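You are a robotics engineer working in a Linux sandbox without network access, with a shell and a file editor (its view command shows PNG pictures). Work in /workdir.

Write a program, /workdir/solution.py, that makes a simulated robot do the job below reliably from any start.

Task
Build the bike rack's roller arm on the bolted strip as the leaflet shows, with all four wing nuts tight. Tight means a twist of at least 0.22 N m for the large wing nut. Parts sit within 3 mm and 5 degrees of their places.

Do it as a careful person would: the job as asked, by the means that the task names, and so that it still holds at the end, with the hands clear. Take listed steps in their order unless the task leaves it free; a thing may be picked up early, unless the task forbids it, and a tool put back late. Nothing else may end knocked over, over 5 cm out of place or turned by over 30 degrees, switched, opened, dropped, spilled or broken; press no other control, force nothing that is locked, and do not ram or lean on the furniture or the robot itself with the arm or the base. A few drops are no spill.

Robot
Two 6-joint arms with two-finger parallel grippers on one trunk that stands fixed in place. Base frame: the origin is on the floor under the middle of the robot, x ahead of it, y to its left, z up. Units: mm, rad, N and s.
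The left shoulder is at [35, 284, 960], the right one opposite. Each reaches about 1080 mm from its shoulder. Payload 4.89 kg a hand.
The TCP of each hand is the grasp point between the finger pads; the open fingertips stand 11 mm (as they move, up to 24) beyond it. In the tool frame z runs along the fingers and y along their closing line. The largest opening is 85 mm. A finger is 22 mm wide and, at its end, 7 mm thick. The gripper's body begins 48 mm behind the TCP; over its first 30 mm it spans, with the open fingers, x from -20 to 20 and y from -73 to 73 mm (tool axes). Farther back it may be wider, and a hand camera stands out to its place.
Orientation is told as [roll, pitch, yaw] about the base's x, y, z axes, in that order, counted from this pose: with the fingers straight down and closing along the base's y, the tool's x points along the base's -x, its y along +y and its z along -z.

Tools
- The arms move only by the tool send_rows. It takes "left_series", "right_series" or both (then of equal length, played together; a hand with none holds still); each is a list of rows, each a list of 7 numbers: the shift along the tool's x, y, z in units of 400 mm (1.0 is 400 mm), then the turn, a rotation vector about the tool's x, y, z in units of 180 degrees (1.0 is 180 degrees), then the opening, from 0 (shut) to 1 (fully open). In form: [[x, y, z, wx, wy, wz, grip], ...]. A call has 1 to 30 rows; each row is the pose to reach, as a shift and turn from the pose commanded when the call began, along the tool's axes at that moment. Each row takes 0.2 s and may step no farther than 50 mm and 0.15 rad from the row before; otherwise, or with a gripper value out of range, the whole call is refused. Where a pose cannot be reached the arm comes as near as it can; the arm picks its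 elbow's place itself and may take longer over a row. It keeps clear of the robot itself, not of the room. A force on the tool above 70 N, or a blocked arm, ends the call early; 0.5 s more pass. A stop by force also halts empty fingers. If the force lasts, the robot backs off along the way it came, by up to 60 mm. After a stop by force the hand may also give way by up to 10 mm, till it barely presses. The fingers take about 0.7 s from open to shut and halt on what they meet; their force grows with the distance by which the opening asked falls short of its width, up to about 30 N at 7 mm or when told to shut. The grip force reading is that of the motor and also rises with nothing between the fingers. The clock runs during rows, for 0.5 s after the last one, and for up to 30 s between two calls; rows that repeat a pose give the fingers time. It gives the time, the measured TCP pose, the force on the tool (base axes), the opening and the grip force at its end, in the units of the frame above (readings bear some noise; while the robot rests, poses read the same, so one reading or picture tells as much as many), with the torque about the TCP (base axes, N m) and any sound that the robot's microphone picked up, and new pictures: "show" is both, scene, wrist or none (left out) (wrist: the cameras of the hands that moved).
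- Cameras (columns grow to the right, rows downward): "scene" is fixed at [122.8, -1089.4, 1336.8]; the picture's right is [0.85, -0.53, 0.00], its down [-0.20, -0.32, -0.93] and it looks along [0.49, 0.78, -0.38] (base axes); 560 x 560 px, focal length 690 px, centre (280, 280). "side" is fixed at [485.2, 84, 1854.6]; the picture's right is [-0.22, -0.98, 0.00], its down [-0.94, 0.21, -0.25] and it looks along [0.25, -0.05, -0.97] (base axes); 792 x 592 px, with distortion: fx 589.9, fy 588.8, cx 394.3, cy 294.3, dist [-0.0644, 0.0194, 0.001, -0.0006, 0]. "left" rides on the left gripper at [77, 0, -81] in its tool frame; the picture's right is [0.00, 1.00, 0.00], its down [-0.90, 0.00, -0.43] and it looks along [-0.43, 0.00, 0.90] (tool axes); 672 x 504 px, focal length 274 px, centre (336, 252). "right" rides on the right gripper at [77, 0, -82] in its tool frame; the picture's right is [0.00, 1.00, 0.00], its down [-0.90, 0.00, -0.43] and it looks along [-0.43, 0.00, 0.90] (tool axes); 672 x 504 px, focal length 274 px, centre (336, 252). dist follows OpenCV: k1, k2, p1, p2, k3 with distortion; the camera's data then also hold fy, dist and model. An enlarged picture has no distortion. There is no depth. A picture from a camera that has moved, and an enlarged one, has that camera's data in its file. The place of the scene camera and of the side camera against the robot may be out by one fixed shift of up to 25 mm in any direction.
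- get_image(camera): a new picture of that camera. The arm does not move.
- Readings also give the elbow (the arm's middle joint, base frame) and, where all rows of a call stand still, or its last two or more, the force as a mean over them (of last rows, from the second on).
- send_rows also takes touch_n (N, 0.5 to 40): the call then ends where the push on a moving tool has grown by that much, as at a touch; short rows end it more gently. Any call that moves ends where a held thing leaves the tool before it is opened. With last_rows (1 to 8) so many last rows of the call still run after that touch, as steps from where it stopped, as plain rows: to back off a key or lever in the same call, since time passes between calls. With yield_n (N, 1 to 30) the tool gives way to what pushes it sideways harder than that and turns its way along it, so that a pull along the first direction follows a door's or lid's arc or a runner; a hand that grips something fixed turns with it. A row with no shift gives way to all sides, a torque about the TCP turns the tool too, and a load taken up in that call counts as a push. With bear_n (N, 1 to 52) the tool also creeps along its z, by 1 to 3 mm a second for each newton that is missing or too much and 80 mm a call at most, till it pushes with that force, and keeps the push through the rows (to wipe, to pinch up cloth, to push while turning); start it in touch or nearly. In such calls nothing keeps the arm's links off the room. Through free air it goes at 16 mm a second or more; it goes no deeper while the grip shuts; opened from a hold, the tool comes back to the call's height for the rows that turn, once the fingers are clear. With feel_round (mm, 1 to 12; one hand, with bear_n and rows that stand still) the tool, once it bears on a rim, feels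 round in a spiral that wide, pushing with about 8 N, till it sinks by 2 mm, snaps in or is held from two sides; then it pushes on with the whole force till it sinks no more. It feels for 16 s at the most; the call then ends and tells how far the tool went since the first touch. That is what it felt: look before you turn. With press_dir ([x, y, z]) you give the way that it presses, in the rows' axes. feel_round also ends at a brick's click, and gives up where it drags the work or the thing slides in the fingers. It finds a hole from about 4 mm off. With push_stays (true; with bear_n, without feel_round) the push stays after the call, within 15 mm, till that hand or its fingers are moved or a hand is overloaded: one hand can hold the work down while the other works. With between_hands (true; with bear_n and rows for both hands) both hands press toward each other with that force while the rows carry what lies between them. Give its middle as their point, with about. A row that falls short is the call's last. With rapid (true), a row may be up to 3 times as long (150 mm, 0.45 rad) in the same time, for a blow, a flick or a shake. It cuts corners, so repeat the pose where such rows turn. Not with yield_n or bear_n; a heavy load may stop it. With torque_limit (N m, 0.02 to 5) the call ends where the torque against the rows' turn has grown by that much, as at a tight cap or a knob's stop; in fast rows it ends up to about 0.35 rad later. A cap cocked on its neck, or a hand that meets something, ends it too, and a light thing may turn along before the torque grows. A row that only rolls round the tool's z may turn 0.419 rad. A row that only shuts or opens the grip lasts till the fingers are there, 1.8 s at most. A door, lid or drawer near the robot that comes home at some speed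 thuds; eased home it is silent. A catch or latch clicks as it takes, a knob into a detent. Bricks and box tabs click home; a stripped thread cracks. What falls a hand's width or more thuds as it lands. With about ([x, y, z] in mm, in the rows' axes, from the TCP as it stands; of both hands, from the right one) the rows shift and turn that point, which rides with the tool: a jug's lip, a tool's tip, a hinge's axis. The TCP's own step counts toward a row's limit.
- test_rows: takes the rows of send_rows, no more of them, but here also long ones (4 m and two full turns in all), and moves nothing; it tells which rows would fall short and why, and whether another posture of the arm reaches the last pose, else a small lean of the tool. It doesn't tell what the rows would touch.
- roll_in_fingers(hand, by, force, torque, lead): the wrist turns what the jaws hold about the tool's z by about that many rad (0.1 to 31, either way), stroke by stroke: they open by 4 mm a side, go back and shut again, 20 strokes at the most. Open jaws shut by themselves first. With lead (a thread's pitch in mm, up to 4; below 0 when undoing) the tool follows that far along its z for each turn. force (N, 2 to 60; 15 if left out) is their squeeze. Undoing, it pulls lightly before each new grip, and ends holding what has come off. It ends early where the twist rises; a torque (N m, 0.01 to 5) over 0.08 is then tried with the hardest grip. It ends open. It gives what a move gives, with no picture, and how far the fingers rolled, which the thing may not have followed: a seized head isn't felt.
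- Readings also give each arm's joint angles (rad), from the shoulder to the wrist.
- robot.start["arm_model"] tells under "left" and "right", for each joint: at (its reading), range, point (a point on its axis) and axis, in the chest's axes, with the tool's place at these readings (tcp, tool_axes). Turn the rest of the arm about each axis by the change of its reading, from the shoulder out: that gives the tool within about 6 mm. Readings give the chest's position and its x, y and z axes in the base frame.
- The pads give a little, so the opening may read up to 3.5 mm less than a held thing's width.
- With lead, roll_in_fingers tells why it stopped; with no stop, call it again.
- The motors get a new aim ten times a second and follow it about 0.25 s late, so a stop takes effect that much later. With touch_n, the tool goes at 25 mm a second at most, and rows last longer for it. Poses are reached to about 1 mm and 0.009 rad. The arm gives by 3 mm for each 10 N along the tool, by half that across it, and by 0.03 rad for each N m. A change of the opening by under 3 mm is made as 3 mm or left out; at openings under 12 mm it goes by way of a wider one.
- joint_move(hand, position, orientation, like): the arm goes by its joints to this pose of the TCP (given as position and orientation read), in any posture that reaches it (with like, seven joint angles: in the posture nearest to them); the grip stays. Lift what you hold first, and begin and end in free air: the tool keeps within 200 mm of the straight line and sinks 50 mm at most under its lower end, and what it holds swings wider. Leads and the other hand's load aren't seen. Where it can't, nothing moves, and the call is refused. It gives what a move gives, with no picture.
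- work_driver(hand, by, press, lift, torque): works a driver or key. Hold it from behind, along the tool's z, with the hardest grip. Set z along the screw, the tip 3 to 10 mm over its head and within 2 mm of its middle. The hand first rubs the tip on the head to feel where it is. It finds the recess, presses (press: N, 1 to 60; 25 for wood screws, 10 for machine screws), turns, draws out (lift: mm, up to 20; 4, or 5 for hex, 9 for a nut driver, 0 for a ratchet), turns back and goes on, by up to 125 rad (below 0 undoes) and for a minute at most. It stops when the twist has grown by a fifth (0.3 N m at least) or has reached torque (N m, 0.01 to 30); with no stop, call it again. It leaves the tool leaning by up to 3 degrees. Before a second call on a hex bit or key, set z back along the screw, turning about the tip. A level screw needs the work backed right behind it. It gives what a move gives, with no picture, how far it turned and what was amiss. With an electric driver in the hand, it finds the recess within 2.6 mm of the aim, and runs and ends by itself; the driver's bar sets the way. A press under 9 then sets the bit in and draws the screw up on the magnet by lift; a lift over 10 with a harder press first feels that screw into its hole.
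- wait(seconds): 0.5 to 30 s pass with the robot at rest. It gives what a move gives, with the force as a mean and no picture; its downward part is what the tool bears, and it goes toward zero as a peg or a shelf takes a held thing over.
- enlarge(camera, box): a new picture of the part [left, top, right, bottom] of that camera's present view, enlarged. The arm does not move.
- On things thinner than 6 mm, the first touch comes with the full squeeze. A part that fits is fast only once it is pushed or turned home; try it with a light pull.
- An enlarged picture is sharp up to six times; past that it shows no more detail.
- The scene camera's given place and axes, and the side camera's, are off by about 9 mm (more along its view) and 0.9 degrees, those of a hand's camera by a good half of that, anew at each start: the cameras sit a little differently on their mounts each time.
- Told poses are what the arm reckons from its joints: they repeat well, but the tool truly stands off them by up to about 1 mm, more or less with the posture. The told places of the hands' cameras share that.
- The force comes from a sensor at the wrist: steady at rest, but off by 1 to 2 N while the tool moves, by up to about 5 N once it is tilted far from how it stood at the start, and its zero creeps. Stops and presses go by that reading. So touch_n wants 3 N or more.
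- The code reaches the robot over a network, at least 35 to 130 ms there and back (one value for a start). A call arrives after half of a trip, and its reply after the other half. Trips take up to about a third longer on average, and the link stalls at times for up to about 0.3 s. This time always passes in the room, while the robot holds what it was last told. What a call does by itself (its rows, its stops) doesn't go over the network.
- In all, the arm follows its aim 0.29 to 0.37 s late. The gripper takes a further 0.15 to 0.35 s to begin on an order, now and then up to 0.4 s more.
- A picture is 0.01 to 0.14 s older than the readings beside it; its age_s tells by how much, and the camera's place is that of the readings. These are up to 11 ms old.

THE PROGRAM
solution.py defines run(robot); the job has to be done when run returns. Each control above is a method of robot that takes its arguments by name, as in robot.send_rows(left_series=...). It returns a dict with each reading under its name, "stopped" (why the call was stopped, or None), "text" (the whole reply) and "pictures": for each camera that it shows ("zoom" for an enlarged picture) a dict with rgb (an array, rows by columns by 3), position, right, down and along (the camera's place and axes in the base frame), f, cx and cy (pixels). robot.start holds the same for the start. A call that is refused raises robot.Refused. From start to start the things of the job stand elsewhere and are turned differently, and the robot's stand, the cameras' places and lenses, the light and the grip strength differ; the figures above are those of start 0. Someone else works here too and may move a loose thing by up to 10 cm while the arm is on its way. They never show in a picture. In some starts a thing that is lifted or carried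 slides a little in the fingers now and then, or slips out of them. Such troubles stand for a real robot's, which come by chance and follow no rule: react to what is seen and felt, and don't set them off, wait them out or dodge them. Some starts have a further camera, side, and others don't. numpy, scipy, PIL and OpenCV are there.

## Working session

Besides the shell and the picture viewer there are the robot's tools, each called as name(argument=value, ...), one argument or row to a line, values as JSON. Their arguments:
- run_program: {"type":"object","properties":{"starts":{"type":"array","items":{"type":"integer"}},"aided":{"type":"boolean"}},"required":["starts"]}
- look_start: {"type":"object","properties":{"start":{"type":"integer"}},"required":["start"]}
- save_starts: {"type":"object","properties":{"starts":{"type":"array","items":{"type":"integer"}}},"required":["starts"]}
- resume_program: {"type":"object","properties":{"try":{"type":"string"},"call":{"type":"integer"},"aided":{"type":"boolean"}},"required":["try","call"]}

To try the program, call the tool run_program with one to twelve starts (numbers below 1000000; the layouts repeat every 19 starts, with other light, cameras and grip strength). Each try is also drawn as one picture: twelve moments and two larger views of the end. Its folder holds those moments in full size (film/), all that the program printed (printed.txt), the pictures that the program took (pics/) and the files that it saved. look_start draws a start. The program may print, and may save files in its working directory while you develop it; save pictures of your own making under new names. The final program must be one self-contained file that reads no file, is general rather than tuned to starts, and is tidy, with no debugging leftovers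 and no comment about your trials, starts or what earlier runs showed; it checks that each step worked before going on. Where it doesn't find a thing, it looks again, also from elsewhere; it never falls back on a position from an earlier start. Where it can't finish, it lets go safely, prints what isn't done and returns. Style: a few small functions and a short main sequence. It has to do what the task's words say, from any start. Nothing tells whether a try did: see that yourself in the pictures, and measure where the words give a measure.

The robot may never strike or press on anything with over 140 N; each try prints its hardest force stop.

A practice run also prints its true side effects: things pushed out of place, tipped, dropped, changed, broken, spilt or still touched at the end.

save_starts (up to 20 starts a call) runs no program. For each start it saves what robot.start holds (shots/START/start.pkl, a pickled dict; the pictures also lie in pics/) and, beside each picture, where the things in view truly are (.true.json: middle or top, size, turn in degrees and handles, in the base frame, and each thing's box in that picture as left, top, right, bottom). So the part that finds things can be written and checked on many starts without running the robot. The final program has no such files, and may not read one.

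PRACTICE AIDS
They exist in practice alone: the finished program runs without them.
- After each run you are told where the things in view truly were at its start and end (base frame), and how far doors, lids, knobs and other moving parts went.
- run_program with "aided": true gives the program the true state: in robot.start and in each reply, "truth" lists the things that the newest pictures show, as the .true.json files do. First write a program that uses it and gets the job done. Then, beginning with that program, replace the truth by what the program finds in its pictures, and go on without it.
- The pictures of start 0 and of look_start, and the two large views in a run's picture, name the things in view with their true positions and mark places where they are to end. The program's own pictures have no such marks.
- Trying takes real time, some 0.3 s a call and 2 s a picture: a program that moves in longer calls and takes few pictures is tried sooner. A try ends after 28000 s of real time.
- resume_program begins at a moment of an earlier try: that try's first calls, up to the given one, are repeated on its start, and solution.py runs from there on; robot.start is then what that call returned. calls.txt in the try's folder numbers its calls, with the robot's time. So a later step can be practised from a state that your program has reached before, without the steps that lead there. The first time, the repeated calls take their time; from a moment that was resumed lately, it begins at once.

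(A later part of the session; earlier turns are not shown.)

```bash
cd /workdir && cat src/1_geom.py src/2_edges.py src/3_parts.py
```

```text
"""Builds the bike rack's roller arm on its bolted strip, in the order of the leaflet.

Parts are found, and found again before each grasp and each insertion, by fitting edge models to the
pictures of the hand cameras. Poses are 4 x 4 matrices in mm; angles are in degrees.
"""
import copy
import itertools
from contextlib import suppress
from dataclasses import dataclass, field, replace
from functools import cached_property, lru_cache, partial

import cv2
import numpy as np
from scipy.spatial.transform import Rotation

# ---------------------------------------------------------------- poses

X, Y, Z = np.eye(3)
norm = np.linalg.norm


def unit(v):
    return v / norm(v, axis=-1, keepdims=True)


def turn(axis, degrees=None):
    """Rotation about an axis by degrees, or by a rotation vector."""
    return Rotation.from_rotvec(axis if degrees is None else np.radians(degrees) * np.asarray(axis)).as_matrix()


def rotvec(R):
    return Rotation.from_matrix(R).as_rotvec()


def swing(a, b):
    """The shortest rotation that takes direction a to direction b."""
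    return Rotation.align_vectors([b], [a])[0].as_matrix()


def pose(p=(0, 0, 0), R=np.eye(3)):
    T = np.eye(4)
    T[:3, :3], T[:3, 3] = R, p
    return T


def spin(axis, degrees):
    return pose(R=turn(axis, degrees))


def inv(T):
    return pose(-T[:3, :3].T @ T[:3, 3], T[:3, :3].T)


def apply(T, points):
    """Points (n x 3, or one) moved by a pose, or by each of a stack of poses."""
    origin = T[:3, 3] if T.ndim == 2 else T[:, None, :3, 3]
    return np.asarray(points, float) @ np.swapaxes(T[..., :3, :3], -1, -2) + origin


def shifted(T, by):
    T = T.copy()
    T[..., :3, 3] += by
    return T


def tilt_of(T):
    return np.degrees(np.arccos(np.clip(abs(T[..., 2, 2]), 0, 1)))


def levelled(T):
    return pose(T[:3, 3], swing(T[:3, 2], Z * np.sign(T[2, 2])) @ T[:3, :3])


def angle_between(A, B):
    return np.degrees(norm(rotvec(A[:3, :3].T @ B[:3, :3])))


# ---------------------------------------------------------------- shapes

def ring(radius, n=40, at=(0, 0)):
    a = (np.arange(n) + 0.5) * 2 * np.pi / n
    return np.c_[np.cos(a), np.sin(a)] * radius + at


def rectangle(dx, dy, at=(0, 0)):
    return np.array([[dx, -dy], [dx, dy], [-dx, dy], [-dx, -dy]], float) + at


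def outward(outline):
    """An anticlockwise outline in the plane z = 0, and the normals of its sides."""
    flat = np.c_[outline, np.zeros(len(outline))]
    return flat, unit(np.cross(np.roll(flat, -1, 0) - flat, Z))


class Solid:
    """A convex body."""

    def __init__(self, corners, normals):
        self.corners, self.normals, self.offsets = corners, normals, (corners @ normals.T).max(0)
        self.centre = corners.mean(0)
        self.radius = norm(corners - self.centre, axis=1).max()

    def at(self, T):
        return Solid(apply(T, self.corners), self.normals @ T[:3, :3].T)

    def hides(self, points, eye, margin):
        """Which points lie behind the body, grown by margin, as seen from eye."""
        rate, room = (eye - points) @ self.normals.T, self.offsets + margin - points @ self.normals.T
        t = room / np.where(abs(rate) < 1e-9, 1e-9, rate)
        return np.where(rate < 0, t, 0).max(1).clip(0) < np.where(rate >= 0, t, 1).min(1)


def prism(outline, z0, z1):
    flat, normals = outward(outline)
    return Solid(np.vstack([flat + z0 * Z, flat + z1 * Z]), np.vstack([normals, Z, -Z]))


def box(xs, ys, zs):
    return prism(rectangle(np.ptp(xs) / 2, np.ptp(ys) / 2, (np.mean(xs), np.mean(ys))), *zs)


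class Shape:
    """A body made of prisms: points along its edges, and its convex pieces."""

    def __init__(self, step=1.5):
        self.step, self.solids = step, []
        self.edges = np.zeros((0, 13))  # point, stretch of edge, both faces' normals, seen only in outline

    def edge(self, a, b, n1, n2, T=np.eye(4), smooth=False):
        n = max(1, round(norm(b - a) / self.step))
        points = apply(T, a + (b - a) * (np.arange(n)[:, None] + 0.5) / n)
        rest = np.r_[T[:3, :3] @ (b - a) / n, T[:3, :3] @ n1, T[:3, :3] @ n2, smooth]
        self.edges = np.vstack([self.edges, np.c_[points, np.tile(rest, (n, 1))]])

    def add(self, outline, z0, z1, T=np.eye(4), pieces=None, bevel=0.0):
        flat, normals = outward(outline)
        top, bottom = (z1 - bevel) * Z, (z0 + bevel) * Z
        for a, b, n, before in zip(flat, np.roll(flat, -1, 0), normals, np.roll(normals, 1, 0)):
            self.edge(a + top, b + top, n, Z, T)
            self.edge(a + bottom, b + bottom, n, -Z, T)
            self.edge(a + bottom, a + top, n, before, T, smooth=True)
        self.solids += [prism(piece, z0, z1).at(T) for piece in pieces or [outline]]
        return self

    def drill(self, radius, z0, z1, places=((0, 0),)):
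        for place in places:
            rim = outward(ring(radius, 24, place))[0]
            for a, b in zip(rim, np.roll(rim, -1, 0)):
                self.edge(a + z1 * Z, b + z1 * Z, Z, Z)
                self.edge(a + z0 * Z, b + z0 * Z, -Z, -Z)
        return self

    def at(self, T):
        return [solid.at(T) for solid in self.solids]

    @cached_property
    def points(self):
        return self.edges[::1 + len(self.edges) // 400, :3]

    @cached_property
    def centre(self):
        return (self.edges[:, :3].min(0) + self.edges[:, :3].max(0)) / 2


# ---------------------------------------------------------------- fitting shapes to pictures

class View:
    """A picture with its camera's pose; screens are the solids known to stand in the way."""

    def __init__(self, picture, T, screens=()):
        self.T, self.screens, self.rgb = T, list(screens), np.asarray(picture["rgb"])[..., :3]
        self.f, self.centre = picture["f"], np.array([picture["cx"], picture["cy"]]) - 0.5
        self.size = np.array(self.rgb.shape[1::-1])
        self.light = cv2.GaussianBlur((self.rgb.astype(np.float32) / 255) ** 2.2, (0, 0), 0.8)
        self.tone = np.sqrt(255 * self.light ** (1 / 2.2) + 8)

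    def behind(self, screens, T=None):
        """The same picture with further screens, or as if taken from another pose."""
        view = copy.copy(self)
        view.screens, view.T = self.screens + screens, self.T if T is None else T
        return view

    def project(self, points):
        q = apply(inv(self.T), points)
        return q[..., :2] / np.maximum(q[..., 2:], 1) * self.f + self.centre

    def inside(self, uv, border=3):
        return ((uv > border) & (uv < self.size - 1 - border)).all(-1)

    def screened(self, points):
        hidden, eye = ~self.inside(self.project(points)), self.T[:3, 3]
        if self.screens:
            towards = np.array([solid.centre for solid in self.screens]) - eye
            grazing = (towards ** 2).sum(1) - np.array([solid.radius + 1 for solid in self.screens]) ** 2
            near = (unit(points - eye) @ towards.T > np.sqrt(grazing.clip(0))).any(0) | (grazing < 0)
            for solid in itertools.compress(self.screens, near):
                hidden |= solid.hides(points, eye, 1.0)
        return hidden

    def visible_edges(self, shape, T):
        """The shape's edge points that can be seen: the points, their pixels, normals and weights.

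        The weights add up to 1 if nothing stands in the way."""
        eye, e = apply(inv(T), self.T[:3, 3]), shape.edges
        front1, front2 = (((eye - e[:, :3]) * e[:, k:k + 3]).sum(1) > 0 for k in (6, 9))
        e = e[np.where(e[:, 12] > 0, front1 ^ front2, front1 | front2)]
        if len(shape.solids) > 1:
            e = e[~np.any([solid.hides(e[:, :3], eye, -0.25) for solid in shape.solids], 0)]
        points = apply(T, e[:, :3])
        uv, seen = self.project(points), ~self.screened(points)
        along = self.project(apply(T, e[:, :3] + 0.1 * e[:, 3:6])) - uv + 1e-9
        length = norm(along, axis=1)
        return e[seen, :3], uv[seen], unit(along[seen, ::-1]) * [1, -1], length[seen] / length.sum()

    def find_edges(self, uv, normal, span):
        """For each edge point the best edge in the picture within span (pixels), and its clearness."""
        s = np.arange(-int(span) - 2, int(span) + 3)
        line = uv[:, None] + s[None, :, None] * normal[:, None]
        profile = sum(sample(self.light, line + k * normal[:, None, ::-1] * [1, -1]) for k in (-2, 0, 2)) / 3
        profile *= 3.6 * (profile.mean(1, keepdims=True) + 0.003) ** -0.77
        slope = norm(profile[:, 2:] - profile[:, :-2], axis=2)
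        left, mid, right, s = slope[:, :-2], slope[:, 1:-1], slope[:, 2:], s[2:-2]
        clear = np.where((mid >= left) & (mid > right), mid ** 2 / (mid ** 2 + 0.5 ** 2), 0)
        best = (clear * np.exp(-(s / span) ** 2)).argmax(1)
        a, b, c, clear = (v[np.arange(len(best)), best] for v in (left, mid, right, clear))
        offset = s[best] + np.clip(0.5 * (c - a) / np.maximum(2 * b - a - c, 1e-6), -0.5, 0.5)
        return uv + offset[:, None] * normal, clear

    def top_view(self, image, frame, xs, ys):
        """The image laid on the frame's plane z = 0, and where it has any content."""
        uv = self.project(apply(frame, np.stack(np.broadcast_arrays(xs[:, None], ys[None], 0.0), -1)))
        return sample(image, uv), self.inside(uv)


def sample(image, uv):
    uv = uv.astype(np.float32)
    return cv2.remap(image, uv[..., 0], uv[..., 1], cv2.INTER_LINEAR, borderMode=cv2.BORDER_REPLICATE)


def blot(image, uv, pen):
    """Blank out the hull of these pixels."""
    hull = cv2.convexHull(np.rint(uv).astype(np.int32))
    cv2.fillConvexPoly(image, hull, 0)
    cv2.polylines(image, [hull], True, 0, pen)


def fit(shape, T, view, slack, axes=np.eye(3), least=0.0, all_round=False):
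    """Fit a shape's pose to a view; it may shift (3 x mm) and turn (3 x degrees) by about slack along the axes.

    Gives the pose and the share of the edges in view (of at least so much of all) that the picture bears out.
    With all_round, that share is low unless edges of every direction are borne out."""
    sigma, x = np.r_[slack[:3], np.radians(slack[3:])] + 1e-6, np.zeros(6)
    steps, centre = np.diag([0.1] * 3 + [0.002] * 3), apply(T, shape.centre)
    scale = view.f / max(apply(inv(view.T), centre)[2], 30)

    def nudged(by):
        R = turn(axes @ by[3:])
        return pose(centre + axes @ by[:3] - R @ centre, R) @ T

    for reach in (3, 2, 1.2, 0.7, 0.5):
        points, uv, normal, weight = view.visible_edges(shape, nudged(x))
        if len(points) < 15:
            return T, 0.0
        found, clear = view.find_edges(uv, normal, max(reach * scale, 1.5))
        e, *moved = (((view.project(apply(nudged(at), points)) - found) * normal).sum(1) / scale
                     for at in (x, *(x + steps)))
        J, dx = (np.array(moved) - e).T / steps.sum(0), np.zeros(6)
        for width in (1, 0.5, 0.3):
            w = clear * weight / weight.mean() / (1 + ((e + J @ dx) / (width * reach)) ** 2) ** 2 / (0.5 * reach) ** 2
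            dx = -np.linalg.solve(J.T * w @ J + np.diag(sigma ** -2), J.T * w @ e + x / sigma ** 2)
        x += dx
    support = clear * np.exp(-0.5 * ((e + J @ dx) / max(0.35, 0.9 / scale)) ** 2)
    facing = weight * (ring(1, 24) @ normal.T) ** 4 + 1e-9
    weakest = (facing @ support / facing.sum(1)).min() if all_round else 1
    return nudged(x), min(weight @ support / max(weight.sum(), least), weakest + 0.25)


def search(shape, guesses, view, radius, keep, ignored=()):
    """Slide each guessed pose sideways by up to radius (mm); gives the poses that match the picture best.

    What is seen of the ignored solids does not count."""
    camera, outline = inv(view.T), apply(guesses[0], shape.points)
    scale = view.f / max(apply(camera, outline.mean(0))[2], 30)
    pixels, margin = view.project(outline), 1.3 * scale * (radius + 25)
    low = np.clip(pixels.min(0) - margin, 0, view.size - 20).astype(int)
    high = np.clip(pixels.max(0) + margin, low + 20, view.size).astype(int)
    step = 1.3 if radius < 12 else max(2.0, radius / 17)
    k = min(1.0, 2 / step / scale)
    tone = cv2.resize(view.tone[low[1]:high[1], low[0]:high[0]], None, fx=k, fy=k, interpolation=cv2.INTER_AREA)
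    tone = cv2.GaussianBlur(tone, (0, 0), 0.6)
    g = (cv2.Sobel(tone, cv2.CV_32F, 1, 0) + 1j * cv2.Sobel(tone, cv2.CV_32F, 0, 1)) / 4
    field = (g * g).sum(2) / ((abs(g) ** 2).sum(2) + 0.7 ** 2)  # the edges' doubled directions
    field = np.dstack([field.real, field.imag]).astype(np.float32)
    for solid in ignored:
        blot(field, (view.project(solid.corners) - low + 0.5) * k - 0.5, 3)
    field = cv2.GaussianBlur(field, (0, 0), 1.2)
    ticks = np.arange(-(radius // step), radius // step + 1) * step
    shifts = np.array([(x, y, 0) for x in ticks for y in ticks if np.hypot(x, y) <= radius + 0.6])
    ranked = []
    for T in guesses:
        points, _, normal, length = view.visible_edges(shape, T)
        if len(points) < 15:
            continue
        some = np.searchsorted(length.cumsum(), np.linspace(0.005, 0.995, 50 + len(points) // 8) * length.sum())
        doubled = (normal[some] @ [1, 1j]) ** 2
        weight = np.exp(3 * (doubled[:, None] / doubled).real).sum(1) ** -0.5  # rare directions count more
        q = (apply(camera @ T, points[some]) + (shifts @ camera[:3, :3].T)[:, None]).astype(np.float32)
        seen = sample(field, (q[..., :2] / q[..., 2:] * view.f + view.centre - low + 0.5) * k - 0.5)
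        match = (seen[..., 0] * doubled.real + seen[..., 1] * doubled.imag) @ weight / weight.sum()
        ranked.append((match.max(), shifted(T, shifts[match.argmax()])))
    return [T for _, T in sorted(ranked, key=lambda entry: -entry[0])[:keep]]


def best_fit(shape, guesses, view, radius, slack, keep=3, **options):
    fits = [fit(shape, T, view, slack, **options) for T in search(shape, guesses, view, radius, keep)]
    return max(fits, key=lambda entry: entry[1], default=(guesses[0], 0.0))


# ---------------------------------------------------------------- the kit

BOLT_Y = (141.5, 45.0, -45.0, -141.5)  # along the strip
BOLT_TOP, COVER_TOP, BOARD, PITCH = 119.3, 107.0, 15.0, 1.25
NUT_ENTRY = 2.1  # how far a nut sinks over the tip of its bolt before the thread takes
HOLES = [(0, y) for y in BOLT_Y]
WING = [(7.7, 2.9), (12.9, 4.6), (19.7, 13.2), (19.7, 20.35), (15.85, 23.2), (11.6, 21.7), (6.5, 10.0)]
HALF_FORK = [(18.8, 66), (-30, 66), (-84.8, 54), (-84.8, 36), (-40, 28), (-22.4, 14)]


def disc(radius, height, hole, sides=40, bevel=0.0):
    return Shape().add(ring(radius, sides), 0, height, bevel=bevel).drill(hole, 0, height)


def wing_nut():
    shape = Shape(1.0).add(ring(8.25, 32), 0, 11.7, bevel=0.6).drill(4.2, 0, 11.7)
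    for s in (1, -1):
        shape.add(WING, -2, 2, pose(R=np.c_[s * Y, Z, s * X]))
    return shape


def tyre_fork():
    half, prong = np.array(HALF_FORK), np.array([(-19, 66), *HALF_FORK[1:], (-19, 14)])
    outline = np.vstack([half, (-19.2, 0), half[::-1] * [1, -1]])
    pieces = [rectangle(19, 66), prong, prong[::-1] * [1, -1]]
    return Shape(2.5).add(outline, 0, BOARD, pieces=pieces).drill(4.7, 0, BOARD, HOLES[1:3])


def bolted_strip():
    shape = Shape(3.0).add(rectangle(19, 166.5), 0, BOARD)
    shape.edges = shape.edges[(shape.edges[:, 2] > BOARD - 1) | (abs(shape.edges[:, 1]) < 135)]
    for place in HOLES:
        shape.add(ring(4, 12, place), BOLT_TOP - 21.6, BOLT_TOP - 1.5)
    return shape


@lru_cache(None)
def bolt_tips(ys):
    shape = Shape(1.0).drill(3, BOLT_TOP, BOLT_TOP, [(0, y) for y in ys])
    for y in ys:
        shape.add(ring(4, 24, (0, y)), BOLT_TOP - 21.6, BOLT_TOP - 1.5)
    return shape


@lru_cache(None)
def bolt_in_cover(y, washer):
    """A bolt's tip with the cover around it, and with or without its washer."""
    shape = Shape(3.0).add(rectangle(19, 166.5), COVER_TOP - BOARD, COVER_TOP)
    shape.edges = shape.edges[abs(shape.edges[:, 1] - y) < 40]
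    shape.step, top = 1.0, COVER_TOP + 3 * washer
    if washer:
        shape.add(ring(11.4, 40, (0, y)), COVER_TOP, top)
    shape.drill(5.05 if washer else 4.7, top, top, [(0, y)]).drill(3, BOLT_TOP, BOLT_TOP, [(0, y)])
    return shape.add(ring(4, 24, (0, y)), top, BOLT_TOP - 1.5)


SHAPE = dict(flange=disc(24.9, 8, 4.65, bevel=0.5), roller=disc(16.95, 60, 5.6, bevel=0.1),
             spacer=disc(20.05, 31, 4.6, sides=8), washer=disc(11.4, 3, 5.05, bevel=0.1),
             cover=Shape(3.0).add(rectangle(19, 166.5), 0, BOARD).drill(4.7, 0, BOARD, HOLES),
             fork=tyre_fork(), nut=wing_nut())
STRIP, BOARDS = bolted_strip(), ("fork", "cover")
BOLTS = [prism(ring(4, 12, place), BOARD, BOLT_TOP) for place in HOLES]
SPINS = dict(flange=24, roller=24, washer=24, spacer=8, nut=2, cover=2, fork=1)  # like poses about the hole

# The leaflet's steps: the part, the places along the strip, the height of the seat.
# The inner nuts come first, because the cover rests on the spacers.
OUTER, INNER = BOLT_Y[::3], BOLT_Y[1:3]
LEAFLET = [("flange", OUTER, 15), ("roller", OUTER, 23), ("flange", OUTER, 83), ("spacer", INNER, 15),
           ("fork", [0], 46), ("spacer", INNER, 61), ("cover", [0], 92), ("washer", BOLT_Y, 107),
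           ("nut", INNER + OUTER, 110)]

# The mat and what is fixed to it, about the middle of the strip.
BENCH_HEIGHT = 750.0  # a first guess for the search
MAT_X, MAT_Y, TABLE, LEAFLET_FOOT, WALL = (-185, 135), (-460, 460), -12.0, 140, 260
DOOR = (150, 540)  # beyond this corner the door's handle stands out
CARD = prism([(LEAFLET_FOOT - 2, TABLE), (WALL, TABLE), (WALL, 290), (244, 290)], -228, 228).at(spin(X, 90))  # the leaflet
MAT_SIDES = [box((x, x + 0.1), MAT_Y, (TABLE, 0)) for x in MAT_X] + [box(MAT_X, (y, y + 0.1), (TABLE, 0)) for y in MAT_Y]
PEGS = [(0, -235 - 55 * k) for k in range(4)]
RESTS = [("cover", (100, 0, 12)), ("fork", (104, 330, 12))] + [("washer", (*peg, 12)) for peg in PEGS]
FIXTURES = ([box((-32, 32), (s * 135, s * 179), (0, 12)) for s in (1, -1)]
            + [box((73, 127), (s * 81, s * 99), (0, 12)) for s in (1, -1)]
            + [box((17, 124), (330 + s * 36, 330 + s * 54), (0, 12)) for s in (1, -1)]
            + [prism(ring(r, 12, peg), 0, top) for peg in PEGS for r, top in ((9, 12), (2.7, 20))])


@lru_cache(None)
def symmetries(kind):
    """The moves of a part that leave it looking the same."""
    height = 2 * SHAPE[kind].centre[2]
    flips = [np.eye(4)] + [pose(height * Z, turn(X, 180))] * (kind != "nut")
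    return np.array([flip @ spin(Z, 360 * k / SPINS[kind]) for flip in flips for k in range(SPINS[kind])])
```

```bash
cd /workdir && cat src/4_arm.py src/5_bench.py
```

```text
# ---------------------------------------------------------------- the arms

FULL_OPENING = 85.0
DOWN = np.diag([-1.0, 1.0, -1.0])  # the tool's axes at roll, pitch and yaw zero
STRETCH_MARGIN = 5.0               # how far short of straight the arm stays
TWIST_LIMIT = 170.0                # the last joint's range, less a margin
PAD_EDGES = [((-10.5, 0, -30), (-10.5, 0, -5)), ((-6, 0, -0.2), (6, 0, -0.2)), ((11, 1.75, -35), (11, 1.75, -6)),
             ((11, 6.8, -12), (11, 6.8, -6)), ((10, 1.5, -1.75), (10, 6, -1.75)), ((11, 1.5, -37.25), (11, 6, -37.25))]


class Mishap(Exception):
    """A step did not go as planned."""


class Slip(Mishap):
    """The held part has slipped in the fingers, or out of them."""


def fingertip(opening):
    """How far the fingertips stand beyond the TCP."""
    return 24.3 - 57 * (1 - np.cos(np.arcsin((opening / 2 - 5.9) / 57)))


def hand_boxes(opening):
    """Pads, fingers, links, body and camera, each as its x, y and z ranges in the tool's frame."""
    y, tip = opening / 2, fingertip(opening)
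    finger = [((-11, 11), (y, y + 7.5), (tip - 38, tip)), ((-8, 8), (y + 7, y + 14), (tip - 44, tip - 6)),
              ((-15, 15), (y, y + 32), (-48, tip - 43)), ((-20, 20), (0, y / 2 + 51), (-66, -48)),
              ((-20, 20), (0, 71), (-102, -66))]
    body = [((-38, 38), (-38, 38), (-180, -102)), ((-54, -29), (-18, 18), (-120, -82)),
            ((65, 97), (-16, 16), (-115, -83)), ((37, 70), (-8, 8), (-128, -105))]
    return [(xs, sorted(np.multiply(ys, s)), zs) for xs, ys, zs in finger for s in (1, -1)] + body


@lru_cache(64)
def hand_points(opening, shut):
    """Points all over the hand as it shuts from one opening to the other."""
    points = []
    for ranges in hand_boxes(opening) + hand_boxes(shut)[:2]:
        grid = np.stack(np.meshgrid(*(np.linspace(a, b, int((b - a) / 10) + 2) for a, b in ranges)), -1).reshape(-1, 3)
        points.append(grid[((grid == grid.min(0)) | (grid == grid.max(0))).any(1)])
    return np.vstack(points)


def told_axes(picture):
    return Rotation.from_matrix(np.c_[picture["right"], picture["down"], picture["along"]]).as_matrix()


class Arm:
    """One arm with its gripper and camera."""

    def __init__(self, robot, side):
        self.robot, self.side, self.asked = robot, side, FULL_OPENING
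        self.shift = np.zeros(3)  # from this arm's readings to the frame that both arms share
        self.load = self.held = self.grasp = None  # the part in hand, its pose in the tool's frame, the grasp
        self.read(robot.start)
        self.measure_links(robot.start["arm_model"][side], robot.start["chest position"])
        self.calibrate(robot.start["pictures"][side])
        self.home = pose([400, 520 * np.sign(self.shoulder[1]), 1080], DOWN)  # clear of the bench and the other arm

    def measure_links(self, model, chest):
        points, axes = np.array(model["point"]), np.array(model["axis"])
        self.shoulder, self.offset = points[0] + chest, (points[6] - points[0]) @ axes[1]
        links = np.diff(points[[0, 3, 4]], axis=0)
        self.length = norm(links - np.outer(links @ axes[1], axes[1]), axis=1).sum()
        self.wrist = abs((points[6] - points[5]) @ axes[5])
        self.hand = norm(np.cross(model["tcp"] - points[5], axes[5]))

    def calibrate(self, picture):
        """Find the camera's true place on the hand from where it sees the finger pads."""
        self.told_eye = inv(self.T) @ pose(picture["position"], told_axes(picture))
        self.lens, pads = View(picture, self.told_eye), Shape(1.0)
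        for s in (1, -1):
            for a, b in (np.array(PAD_EDGES) + [0, self.width / 2, fingertip(self.width)]) * [1, s, 1]:
                pads.edge(a, b, X, X)
        guesses = [pose(z * Z, turn(Z, a)) for z in range(-18, 19, 3) for a in (-1.5, 0, 1.5)]
        T, self.calibration = best_fit(pads, guesses, self.lens, 16, [4, 4, 6, 2, 2, 2], 6)
        self.eye = inv(T) @ self.told_eye

    def read(self, reply):
        R = Rotation.from_euler("xyz", reply[self.side + "_orientation"]).as_matrix() @ DOWN
        self.T = pose(reply[self.side + "_position"] + self.shift, R)
        self.width = reply[self.side + "_grip_width"]
        self.force, self.moment = (np.array(reply[self.side + name]) for name in ("_wrist_force", "_moment"))

    def carried(self):
        """Points of the held part, in the tool's frame."""
        return apply(self.held, self.load.shape.points) if self.load else np.zeros((0, 3))

    # Reach. These take a pose of the tool, or a stack of them.

    def joints(self, T):
        """The places of the three wrist joints, and the direction of the last joint's zero."""
        centre = T[..., :3, 3] - self.hand * T[..., :3, 2]
        x, y, _ = np.moveaxis(centre - self.shoulder, -1, 0)
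        plane = np.arctan2(y, x) - np.arcsin(np.clip(self.offset / np.hypot(x, y), -1, 1))
        across = np.stack([-np.sin(plane), np.cos(plane), 0 * plane], -1)
        zero = unit(np.cross(T[..., :3, 2], across))
        bend = centre - self.wrist * zero
        return np.stack([centre, bend, bend - self.offset * across], -2), zero

    def twist(self, T):
        zero = self.joints(T)[1]
        return np.degrees(np.arctan2(-(zero * T[..., :3, 1]).sum(-1), -(zero * T[..., :3, 0]).sum(-1)))

    def spare_reach(self, T):
        return self.length - STRETCH_MARGIN - norm(self.joints(T)[0][..., 2, :] - self.shoulder, axis=-1)

    def twisted(self, T, twist):
        return T @ spin(Z, self.twist(T) - twist)

    def drawn_in(self, T):
        """The pose, drawn toward the shoulder as far as the reach demands."""
        for _ in range(20):
            if self.spare_reach(T) >= -1:
                break
            T = shifted(T, unit((self.shoulder - T[:3, 3]) * [1, 1, 0]) * -self.spare_reach(T))
        return T

    def leaned_in(self, T, point, degrees):
        """The pose, leaned about a point toward the shoulder, which lengthens the reach."""
        return pose(point) @ spin(unit(np.cross(Z, self.shoulder - point)), degrees) @ pose(-point) @ T

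    def headroom(self, relief, T, opening, shut, margin):
        """How far the arm could sink from this pose before it came within margin of something."""
        joints = self.joints(T)[0]
        forearm = joints[2] + np.outer([0.1, 0.2, 0.3], self.shoulder - joints[2])
        return min(relief.headroom(apply(T, hand_points(round(opening), round(shut))), margin),
                   relief.headroom(np.vstack([joints, forearm]), 56) - 62)

    # Motion. These give why the arm stopped early, or None.

    def send(self, rows, **options):
        """Play rows of shift (mm), rotation vector (rad) and opening (mm)."""
        rows = np.array(rows, float) / [400, 400, 400, np.pi, np.pi, np.pi, FULL_OPENING]
        try:
            reply = self.robot.send_rows(**{self.side + "_series": rows.tolist()}, **options)
        except self.robot.Refused as refusal:
            raise Mishap(refusal) from None
        self.read(reply)
        if self.load and (self.width < 0.65 * self.grasp.width - 1 or "left the tool" in (reply["stopped"] or "")):
            self.slipped()
        return reply["stopped"]

    def slipped(self):
        """The part is out of its grasp. The fingers may have caught it again, turned in an unknown way."""
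        part, self.load = self.load, None
        part.T, part.share = self.T @ self.held, 0.0
        self.grip(0)
        if self.width > 1:
            self.load, self.grasp = part, replace(self.grasp, width=self.width)
        raise Slip(f"the {part.kind} {'turned in' if self.load else 'left'} the fingers")

    def between(self, A, B, step):
        """Poses from A to B that ease in and out and keep the last joint within its range."""
        tilt, a, b = rotvec(swing(A[:3, 2], B[:3, 2])), self.twist(A), self.twist(B)
        n = int(1.5 * norm(B[:3, 3] - A[:3, 3]) / step) + 1
        while True:
            s = np.arange(1, n + 1) / n
            poses = [self.drawn_in(self.twisted(pose(A[:3, 3] + k * (B - A)[:3, 3], turn(k * tilt) @ A[:3, :3]),
                                                a + k * (b - a))) for k in s * s * (3 - 2 * s)]
            worst = max(map(angle_between, [A] + poses, poses))
            if worst < 7.8:
                return poses
            n = int(n * worst / 7.5) + 1

    def follow(self, poses, **options):
        start = self.T
        while poses:
            steps = [inv(start) @ T for T in poses[:len(poses) // 2 if 30 < len(poses) <= 60 else 30]]
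            rows = [[*D[:3, 3], *rotvec(D[:3, :3]), self.asked] for D in steps]
            rows = list(itertools.takewhile(lambda row: norm(row[3:6]) < 2.8, rows))
            stopped = self.send(rows, **options)
            if stopped:
                return stopped
            start, poses = poses[len(rows) - 1], poses[len(rows):]
        return None

    def move(self, *targets, step=42.0):
        """Move through free air. A long way may end a little off, which a second move makes up for."""
        for way in (targets, targets[-1:]):
            poses = [self.T]
            for T in way:
                if T is way[-1] or norm((T - poses[-1])[:3, 3]) > 3 or angle_between(T, poses[-1]) > 1:
                    poses += self.between(poses[-1], T, step)
            if stopped := self.follow(poses[1:] + poses[-1:]):
                raise Mishap(stopped)
            if norm((self.T - poses[-1])[:3, 3]) < 10:
                return
        raise Mishap("the arm fell short")

    def feel(self, *legs, touch=6.0):
        """Move straight along the legs, each a target and the length of a row, till the tool touches."""
        poses = [self.T]
        for T, step in legs:
            start = poses[-1]
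            n = int(max(norm((T - start)[:3, 3]) / step, angle_between(start, T) / 3)) + 1
            D = inv(start) @ T
            poses += [start @ pose(k / n * D[:3, 3], turn(k / n * rotvec(D[:3, :3]))) for k in range(1, n + 1)]
        return self.follow(poses[1:], touch_n=touch)

    def settle(self, T, within):
        for _ in range(3):
            if norm((T - self.T)[:3, 3]) < within and angle_between(self.T, T) < 0.5 * within:
                break
            self.move(T)

    def grip(self, opening):
        self.asked = float(np.clip(opening, 0, FULL_OPENING))
        self.send([[0, 0, 0, 0, 0, 0, self.asked]] * 2)

    def take(self, part):
        """Shut the fingers on a part; they must stop at the width of the grasp."""
        opening = self.asked
        self.grip(0)
        if not -4 < self.width - self.grasp.width < 2.5:
            self.grip(opening)
            raise Mishap(f"the fingers missed the {part.kind}")
        self.load = part

    def let_go(self, opening):
        self.load = None
        self.grip(opening)

    # Pictures.

    def fingers(self, T):
        return [box(*ranges).at(T) for ranges in hand_boxes(self.width)[:6]]

    def sight(self, T):
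        """What the camera would have in view from a pose of the tool."""
        return self.lens.behind(self.fingers(T), T @ self.eye)

    def view(self, picture):
        tool = pose(self.T[:3, 3], told_axes(picture) @ self.told_eye[:3, :3].T)
        return View(picture, tool @ self.eye, self.fingers(tool))

    def enlarge(self, low, high):
        return self.robot.enlarge(camera=self.side, box=np.rint([*low, *high]).astype(int).tolist())["pictures"]["zoom"]

    def look(self, points, border):
        """A picture that is enlarged to show the points with a border (mm) around them."""
        uv = self.sight(self.T).project(np.vstack([points + border * d for d in (X, -X, Y, -Y)]))
        low, high, whole = uv.min(0).clip(0, self.lens.size), uv.max(0).clip(0, self.lens.size), self.lens.size
        half = whole * np.clip(((high - low) / whole).max(), 0.2, 1) / 2
        middle = np.clip((low + high) / 2, half, whole - half)
        return self.view(self.enlarge(middle - half, middle + half))

    def look_wide(self):
        """A sharp picture of all that lies clear of the fingers, put together from four enlarged ones."""
        size = np.array([4, 3]) * min(round(0.195 * self.lens.f), self.lens.size[0] // 8)
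        corner = np.array([self.lens.size[0] // 2 - size[0], 0])
        tiles = [self.enlarge(corner + size * at, corner + size * at + size) for at in ((0, 0), (1, 0), (0, 1), (1, 1))]
        a, b, c, d = (np.asarray(tile["rgb"], np.float32)[..., :3] + 1 for tile in tiles)
        top, bottom = (np.hstack([l, r * np.median(l[:, -2:] / r[:, :2], (0, 1))]) for l, r in ((a, b), (c, d)))
        rgb = np.vstack([top, bottom * np.median(top[-2:] / bottom[:2], (0, 1))])
        return self.view(dict(tiles[0], rgb=rgb))


# ---------------------------------------------------------------- the bench and what lies on it

@dataclass(eq=False)
class Part:
    kind: str
    T: np.ndarray
    share: float = 0.6  # how well the last picture bore it out
    moves: int = 0      # how often it was set down elsewhere
    misses: list = field(default_factory=list)  # the tool's poses in which taking it went wrong

    @property
    def shape(self):
        return SHAPE[self.kind]

    @property
    def centre(self):
        return apply(self.T, self.shape.centre)

    @property
    def points(self):
        return apply(self.T, self.shape.points)


SEATS = [Part(kind, pose([0, y, z])) for kind, ys, z in LEAFLET for y in ys]  # in the strip's frame


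class Relief:
    """A height map of the bench with the given solids on it."""
    CELL, XS, YS = 2.0, np.arange(-340, 340, 2.0), np.arange(-760, 760, 2.0)

    def __init__(self, frame, solids):
        self.frame, self.grown = frame, {}
        x, y = np.meshgrid(self.XS, self.YS, indexing="ij")
        self.top = np.where((MAT_X[0] <= x) & (x <= MAT_X[1]) & (abs(y) <= MAT_Y[1]), 0, TABLE).astype(np.float32)
        leaflet = (x > LEAFLET_FOOT) & (abs(y) < 225)
        self.top[leaflet] = np.minimum(TABLE + (x[leaflet] - LEAFLET_FOOT) * 2.75, 280)
        self.top[(x > WALL) | ((x > DOOR[0]) & (y > DOOR[1]))] = 2000
        for solid in solids:
            corners = apply(inv(frame), solid.corners)
            outline, cover = cv2.convexHull(self.cells(corners, 16)[:, ::-1].copy()), np.zeros(self.top.shape, np.uint8)
            cv2.fillConvexPoly(cover, outline, 1, shift=4)
            np.maximum(self.top, corners[:, 2].max(), out=self.top, where=cover > 0)

    def cells(self, points, fine=1):
        cells = (points[..., :2] - [self.XS[0], self.YS[0]]) / self.CELL
        return np.rint(cells.clip(0, np.array(self.top.shape) - 1) * fine).astype(np.int32)

    def headroom(self, points, margin=0):
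        """The least height of the points over whatever lies under them or within margin to the side."""
        n = 2 * round(margin / self.CELL) + 1
        if n not in self.grown:
            self.grown[n] = (cv2.dilate if n > 0 else cv2.erode)(self.top, np.ones((abs(n), abs(n)), np.uint8))
        points = apply(inv(self.frame), points)
        cells = self.cells(points)
        return (points[..., 2] - self.grown[n][cells[..., 0], cells[..., 1]]).min(-1)

    def rested(self, shape, T, eye, margin=0):
        """The pose, moved along the line of sight till the shape rests on the bench."""
        ray = apply(T, shape.centre) - eye
        return shifted(T, -self.headroom(apply(T, shape.points), margin) * ray / ray[2])


class Bench:
    """What is known of the bench: its level frame, the loose strip, the parts and other things."""

    def __init__(self, frame, arms):
        self.frame, self.strip, self.arms = frame, frame, arms
        self.loose, self.mounted, self.clutter = [Part(kind, frame @ pose(p)) for kind, p in RESTS], [], []
        self.screwed = []   # for each nut on its bolt, the arm that turned it and the tool's last pose
        self.phantoms = []  # places where a close look showed no part after all

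    def lacks(self, kind):
        known = sum(part.kind == kind and part.share > SURE for part in self.loose + self.mounted)
        return known < sum(seat.kind == kind for seat in SEATS)

    def on_seat(self, part):
        """Whether what was taken for a loose part is in truth one that has been mounted."""
        return any(seat.kind == part.kind and norm(part.centre - apply(self.strip, seat.centre)) < 10 for seat in self.mounted)

    def note(self, part):
        """Enter a part in the list, in place of whatever was thought to lie there."""
        self.loose = [old for old in self.loose if old.kind != part.kind or norm(old.centre - part.centre) > 14] + [part]
        self.clutter = [thing for thing in self.clutter if norm((thing.centre - part.centre)[:2]) > 35]

    def things(self, without=None):
        """The solids of all parts, which hide what lies behind them."""
        loose = [solid for part in self.loose if part is not without for solid in part.shape.at(part.T)]
        return loose + [solid for part in self.mounted for solid in part.shape.at(self.strip @ part.T)]

    def bolts(self):
        return [bolt.at(self.strip) for bolt in BOLTS]

    def fixtures(self):
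        return [f.at(self.frame) for f in FIXTURES] + [STRIP.solids[0].at(self.strip)] + self.bolts()

    def relief(self, without=None, finished=False, under=np.inf):
        """The bench's heights as they are, or with the whole roller arm built, or only of what reaches under a height."""
        to_come = [solid for seat in SEATS * finished for solid in seat.shape.at(self.strip @ seat.T)]
        solids = self.fixtures() + self.things(without) + self.clutter + to_come
        return Relief(self.frame, [solid for solid in solids if solid.corners[:, 2].min() < under])

    def ground(self, height=-np.inf):
        """What loose parts may rest on: the low fixtures, and the fork and the cover where they lie under that height."""
        boards = [solid for part in self.loose if part.kind in BOARDS for solid in part.shape.at(part.T)]
        boards += [solid for part in self.mounted if part.kind in BOARDS for solid in part.shape.at(self.strip @ part.T)]
        low = [f.at(self.frame) for f in FIXTURES + STRIP.solids[:1] if f.corners[:, 2].max() <= BOARD]
        return Relief(self.frame, low + [solid for solid in boards if solid.corners[:, 2].max() < height + 6])
```

```bash
cd /workdir && cat src/6_find.py
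```

```text
# ---------------------------------------------------------------- finding parts

SEEN, SURE = 0.45, 0.58  # shares of a part's edges that a picture bears out
STEADY, LOOSE = [3, 3, 0.7, 1, 1, 10], [3, 3, 2, 8, 8, 10]  # slack for a part that lies flat, or anyhow
# The directions in a part that may point up when it lies on its side.
SIDES = dict(roller=[X], spacer=[X], nut=[X, turn(Z, 18.5) @ X, turn(Z, -18.5) @ X, turn(Y, 27.5) @ X])


@lru_cache(None)
def attitudes(kind, anyhow):
    """The ways a kind of part may be turned: as it rests on the flat, or anyhow."""
    step = dict(spacer=11.25, nut=15, fork=4, cover=1.5).get(kind, 360)
    spins = np.arange(0, 360 / SPINS[kind] if step < 360 else 1, step)
    if kind in BOARDS:
        return [turn(Z, a) for a in spins]
    if anyhow:
        return [turn(Z, a) @ turn(Y, tilt) @ turn(Z, b) for tilt in range(10, dict(nut=180, washer=60).get(kind, 91), 16)
                for a in np.linspace(0, 360, round(22 * np.sin(np.radians(tilt))) + 2)[1:] for b in spins]
    return [turn(Z, a) for a in spins] + [turn(Z, a) @ swing(up, Z) for up in SIDES.get(kind, ())
                                          for a in range(0, 360 if kind == "nut" else 180, 10)]


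def guesses_at(bench, kind, eye, spot, anyhow):
    """Poses in which a part resting on the bench would be seen in front of the spot."""
    shape, ground = SHAPE[kind], bench.ground(spot[2] - 10 * (kind in BOARDS))
    anchors = [(*hole, BOARD) for hole in dict(fork=HOLES[1:3], cover=HOLES).get(kind, [])] or [shape.centre]
    return [ground.rested(shape, pose(spot - R @ anchor, R), eye) for R in attitudes(kind, anyhow) for anchor in anchors]


def rests_near(part):
    """The poses in which the part could rest on the flat with about its present heading, the nearest first."""
    poses = []
    for up in [Z, *SIDES.get(part.kind, ())]:
        ups = (part.T @ symmetries(part.kind))[:, :3, :3] @ up
        poses.append(pose(part.centre, swing(ups[ups[:, 2].argmax()], Z)) @ pose(-part.centre) @ part.T)
    return sorted(poses, key=partial(angle_between, part.T))


def refit(bench, part, view, radius):
    """Fit a loose part anew within radius of where it was; gives the pose and its share."""
    shape, view = part.shape, view.behind(bench.things(part) + bench.bolts())
    yaws = dict(spacer=(0, -12, 12), nut=(0, -12, 12), fork=(0, -4, 4), cover=(0, -1.5, 1.5)).get(part.kind, (0,))
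    starts = [part.T] + [T for T in rests_near(part) if 5 < angle_between(T, part.T) < 42]
    guesses = [pose(part.centre) @ spin(Z, a) @ pose(-part.centre) @ T for a in yaws for T in starts]
    T, share = best_fit(shape, guesses, view, radius, LOOSE, 2 + len(starts), least=0.4, all_round=True)
    flat = rests_near(Part(part.kind, T))[0]
    if angle_between(flat, T) < 14:
        ground = bench.ground(apply(T, shape.points)[:, 2].min())
        rests = (ground.rested(shape, flat, view.T[:3, 3], margin) for margin in (0, -4))  # on a step, or next to it
        flat, its_share = max((fit(shape, rest, view, STEADY, least=0.4, all_round=True) for rest in rests),
                              key=lambda entry: entry[1])
        if its_share > 0.75 * share:
            return flat, its_share
    return T, share


def identify(bench, view, spot, kinds, thorough):
    """The part that is seen in front of a spot of the mat's plane, or None."""
    astray = abs(apply(inv(bench.frame), spot)[1]) > MAT_Y[1] + 55  # among things that are no part of the kit
    best, most = None, SURE + 0.1 if astray else SEEN
    for anyhow in (False, True)[:1 + (thorough and not astray)]:
        for kind in kinds:
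            if anyhow and most > SURE and kind != best.kind:
                continue
            guesses = guesses_at(bench, kind, view.T[:3, 3], spot, anyhow)
            radius, slack = dict(flange=28, roller=34, spacer=24, nut=24).get(kind, 14), LOOSE if anyhow else STEADY
            T, share = best_fit(SHAPE[kind], guesses, view, radius, slack, 4 + 8 * anyhow, least=0.8, all_round=True)
            if share - 0.05 * anyhow > most:
                best, most = Part(kind, T, share), share
    return best


class EdgeMap:
    """The edges on the bench that nothing known accounts for, seen from above."""
    XS, YS = np.arange(-228, 245, 1.0), np.arange(-640, 500, 1.0)

    def __init__(self, view, frame):
        self.frame, self.eye = frame, apply(inv(frame), view.T[:3, 3])
        top, seen = view.top_view(np.log(cv2.GaussianBlur(view.light, (0, 0), 1) + 0.004), frame, self.XS, self.YS)
        g = (cv2.Sobel(top, cv2.CV_32F, 1, 0) + 1j * cv2.Sobel(top, cv2.CV_32F, 0, 1)) / 8
        energy = (abs(g) ** 2).mean(2) + 1e-9
        self.direction = (g * g).mean(2) / energy
        self.strength = np.clip((np.sqrt(energy) - 0.1) / 0.15, 0, 1) * seen
        self.erase([CARD.at(frame)])
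        self.erase([side.at(frame) for side in MAT_SIDES], 5)

    def erase(self, solids, pen=10):
        for solid in solids:
            rays = apply(inv(self.frame), solid.corners) - self.eye
            flat = self.eye + rays * (self.eye[2] / np.maximum(-rays[:, 2:], 20))
            blot(self.strength, flat[:, 1::-1] - [self.YS[0], self.XS[0]], pen)

    def busiest(self):
        """The spot with the most edges of all directions around it, and their amount."""
        def near(values):
            return cv2.GaussianBlur(cv2.resize(values, None, fx=1 / 3, fy=1 / 3, interpolation=cv2.INTER_AREA), (0, 0), 3.5)

        aligned = self.strength * self.direction
        amount = near(self.strength) - np.hypot(near(aligned.real.copy()), near(aligned.imag.copy()))
        i, j = np.unravel_index(amount.argmax(), amount.shape)
        return apply(self.frame, [self.XS[3 * i + 1], self.YS[3 * j + 1], 0]), amount[i, j]


def take_stock(bench, view):
    """Bring the list of loose parts, and of other things in the way, up to date with a view."""
    for part in list(bench.loose):
        if view.behind(bench.things(part)).screened(part.points).mean() < 0.4:
            found = Part(part.kind, *refit(bench, part, view, 5))
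            if found.share < SEEN:
                bench.loose.remove(part)
            elif found.share > part.share or norm(found.centre - part.centre) > 3:
                part.T, part.share = found.T, found.share
    bench.clutter = [thing for thing in bench.clutter if view.screened(thing.centre[None])[0]]
    edges, ground = EdgeMap(view, bench.frame), bench.ground()
    edges.erase(bench.fixtures() + bench.things() + view.screens)
    for _ in range(30):
        spot, amount = edges.busiest()
        if amount < 0.045:
            break
        kinds = [kind for kind in SHAPE if bench.lacks(kind)]
        uneven = ground.headroom(spot[None], 36) < ground.headroom(spot[None], -36) - 5
        part = identify(bench, view.behind(bench.things()), spot, kinds, uneven)
        unknown = prism(ring(16, 12), 0, 45).at(pose(spot))
        if part:
            part.T, part.share = refit(bench, part, view, 2)
            bench.loose.append(part)
        else:
            bench.clutter.append(unknown)
        edges.erase(part.shape.at(part.T) if part else [unknown])


def fallen_on_bolts(bench, view, kind):
    """Parts of a kind fitted to the places where they would rest if they had fallen onto a bolt."""
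    for seat in SEATS[len(bench.mounted):]:
        if seat.kind == kind:
            T = shifted(bench.strip @ seat.T, (BOLT_TOP - NUT_ENTRY - seat.T[2, 3]) * (kind == "nut") * Z)
            guesses = [T @ spin(Z, a) for a in range(0, 180 if kind == "nut" else 45 if kind == "spacer" else 1, 15)]
            yield Part(kind, *best_fit(seat.shape, guesses, view, 3, [1, 1, 0.7, 1, 1, 8], least=0.6, all_round=True))


@lru_cache(None)
def tumbles(kind):
    """The ways a board may be turned once it has fallen."""
    if kind == "cover":
        return [turn(Z, a) @ turn(X, b) @ turn(Y, c) for a in range(-24, 25, 3) for b in (-16, 0, 16) for c in range(0, 180, 15)]
    return [turn(Z, a) @ turn(Y, tilt) @ turn(Z, b - a) for tilt in range(0, 91, 18)
            for a in np.linspace(0, 360, round(20 * np.sin(np.radians(tilt))) + 2)[1:] for b in range(0, 360, 10)]


def sharpened(shape, T, view, steps, ignored):
    """A rough pose made better by searching ever finer turns (degrees) and distances around it."""
    for spread in (1, 0.5, 0.25):
        centre = apply(T, shape.centre)
        near = [pose(centre + (view.T[:3, 3] - centre) * nearer * spread, turn(np.radians(steps) * k * spread)) @ pose(-centre) @ T
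                for nearer in (-0.035, 0, 0.035) for k in itertools.product((-1, 0, 1), repeat=3)]
        T = (search(shape, near, view, 16 * spread, 1, ignored * (spread > 0.3)) + [T])[0]
    return T


def reddest(view):
    """The line of sight to the middle of the reddest patch in a view, and how red that is."""
    light = cv2.GaussianBlur(cv2.resize(view.light, None, fx=0.125, fy=0.125, interpolation=cv2.INTER_AREA), (0, 0), 1) + 0.003
    red = cv2.GaussianBlur(np.log(light[..., 0] / light[..., 1]), (0, 0), 2)
    middle = 8 * np.median(np.argwhere(red > 0.8 * red.max()), 0)[::-1] + 3.5
    return view.T[:3, :3] @ [*(middle - view.centre) / view.f, 1], red.max()


def fallen_boards(bench, view, kind):
    """Fits of a board that leans or stands on edge: the fork where the view is red, the cover along the strip."""
    shape, eye, known = SHAPE[kind], view.T[:3, 3], bench.fixtures() + bench.things()
    relief, ignored = Relief(bench.frame, known), known + [solid.at(bench.frame) for solid in MAT_SIDES + [CARD]]
    ray, redness = reddest(view)
    if kind == "cover":
        spots, radius, steps, least = apply(bench.frame, [(35, 0, z) for z in (20, 65, 110)]), 85, (8, 9, 1.5), 0.9
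    elif redness > 1.5:
        spots, radius, steps, least = eye + np.outer(bench.frame[2, 3] + [25, 60] - eye[2], ray) / ray[2], 40, (9, 9, 4), 0.6
    else:
        return
    guesses = [pose(spot, bench.frame[:3, :3] @ R) @ pose(-shape.centre) for R in tumbles(kind) for spot in spots]
    clear = view.behind(bench.things())
    for T in search(shape, guesses, view, radius, 24, ignored):
        T = sharpened(shape, T, clear, steps, ignored)
        part = Part(kind, *fit(shape, T, clear, [3, 3, 8, 6, 6, 3], least=least, all_round=True))
        rests = relief.headroom(part.points, -4) > -8 and relief.headroom(part.points, 6) < 8
        if rests and (kind == "fork" or part.share > 0.76):  # the cover's straight edges are easily mistaken
            yield part


def search_odd_places(bench, view, kind):
    """Look for a missing part on the boards, on and at the bolts and pegs, and anyhow where something unknown was seen."""
    ground, clear = bench.ground(np.inf), view.behind(bench.things())
    tops = apply(bench.frame, [(x, y, 0) for x in range(-75, 126, 25) for y in range(-400, 401, 25)])
    spots = [(spot, False) for spot in tops[ground.headroom(tops[:, None]) < 1 - BOARD]]
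    spots += [(spot, True) for spot in apply(bench.frame, [(*place, 0) for place in HOLES + PEGS])]
    spots = [(spot - ground.headroom(spot[None]) * Z, anyhow) for spot, anyhow in spots]
    spots += [(thing.corners[:12].mean(0), True) for thing in bench.clutter]
    found = [identify(bench, clear, spot, [kind], anyhow) for spot, anyhow in spots
             if not clear.screened(spot[None] + 4 * Z)[0]] + list(fallen_on_bolts(bench, clear, kind))
    found += fallen_boards(bench, view, kind) if kind in BOARDS else []
    known = bench.phantoms + [part.centre for part in bench.loose if part.share > SURE]
    found = [part for part in found if part and part.share > SURE - 0.03 and not bench.on_seat(part)
             and all(norm(part.centre - place) > 7 for place in known)]
    return max(found, key=lambda part: part.share, default=None)


def rough_bench(view):
    """The bench's frame from the pattern of strip, cleats and cover on the mat, and how well it matches."""
    red = np.log(view.tone[..., 0] ** 2 / view.tone[..., 1])
    x, y = np.meshgrid(np.arange(-60, 119, 3.0), np.arange(-225, 226, 3.0), indexing="ij")
    pattern = ((abs(abs(x - 50) - 50) < 20) & (abs(y) < 167)) | ((abs(x) < 32) & (abs(abs(y) - 160) < 21))
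    xs, ys, matches = np.arange(-360, 420, 3.0), np.arange(-600, 600, 3.0), []
    grain = np.random.default_rng(0).uniform(0, 0.02, (len(xs), len(ys))).astype(np.float32)
    for yaw in np.arange(-24, 25, 1.5):
        frame = pose([750, 0, BENCH_HEIGHT + 20], turn(Z, yaw))
        top, seen = view.top_view(red, frame, xs, ys)
        top = np.where(seen, top, np.median(top[seen])) + grain
        match = cv2.matchTemplate(top, pattern.astype(np.float32), cv2.TM_CCOEFF_NORMED)
        i, j = np.unravel_index(match.argmax(), match.shape)
        matches.append((frame @ pose([xs[i] - x[0, 0], ys[j] - y[0, 0], -20]), match.max()))
    return max(matches, key=lambda entry: entry[1])


def exact_bench(view, rough):
    """The bench's level frame, from the edges of the strip, its bolts and the cover."""
    shape = bolted_strip().add(rectangle(19, 166.5, (100, 0)), 12, 27).drill(4.7, 12, 27, np.add(HOLES, (100, 0)))
    guesses = [rough @ pose(z * Z, turn(Z, a)) for a in (-1.5, 0, 1.5) for z in range(-24, 25, 6)]
    T, share = best_fit(shape, guesses, view, 24, [4, 4, 8, 0.15, 0.15, 1.5], 6)
    return levelled(T), share
```

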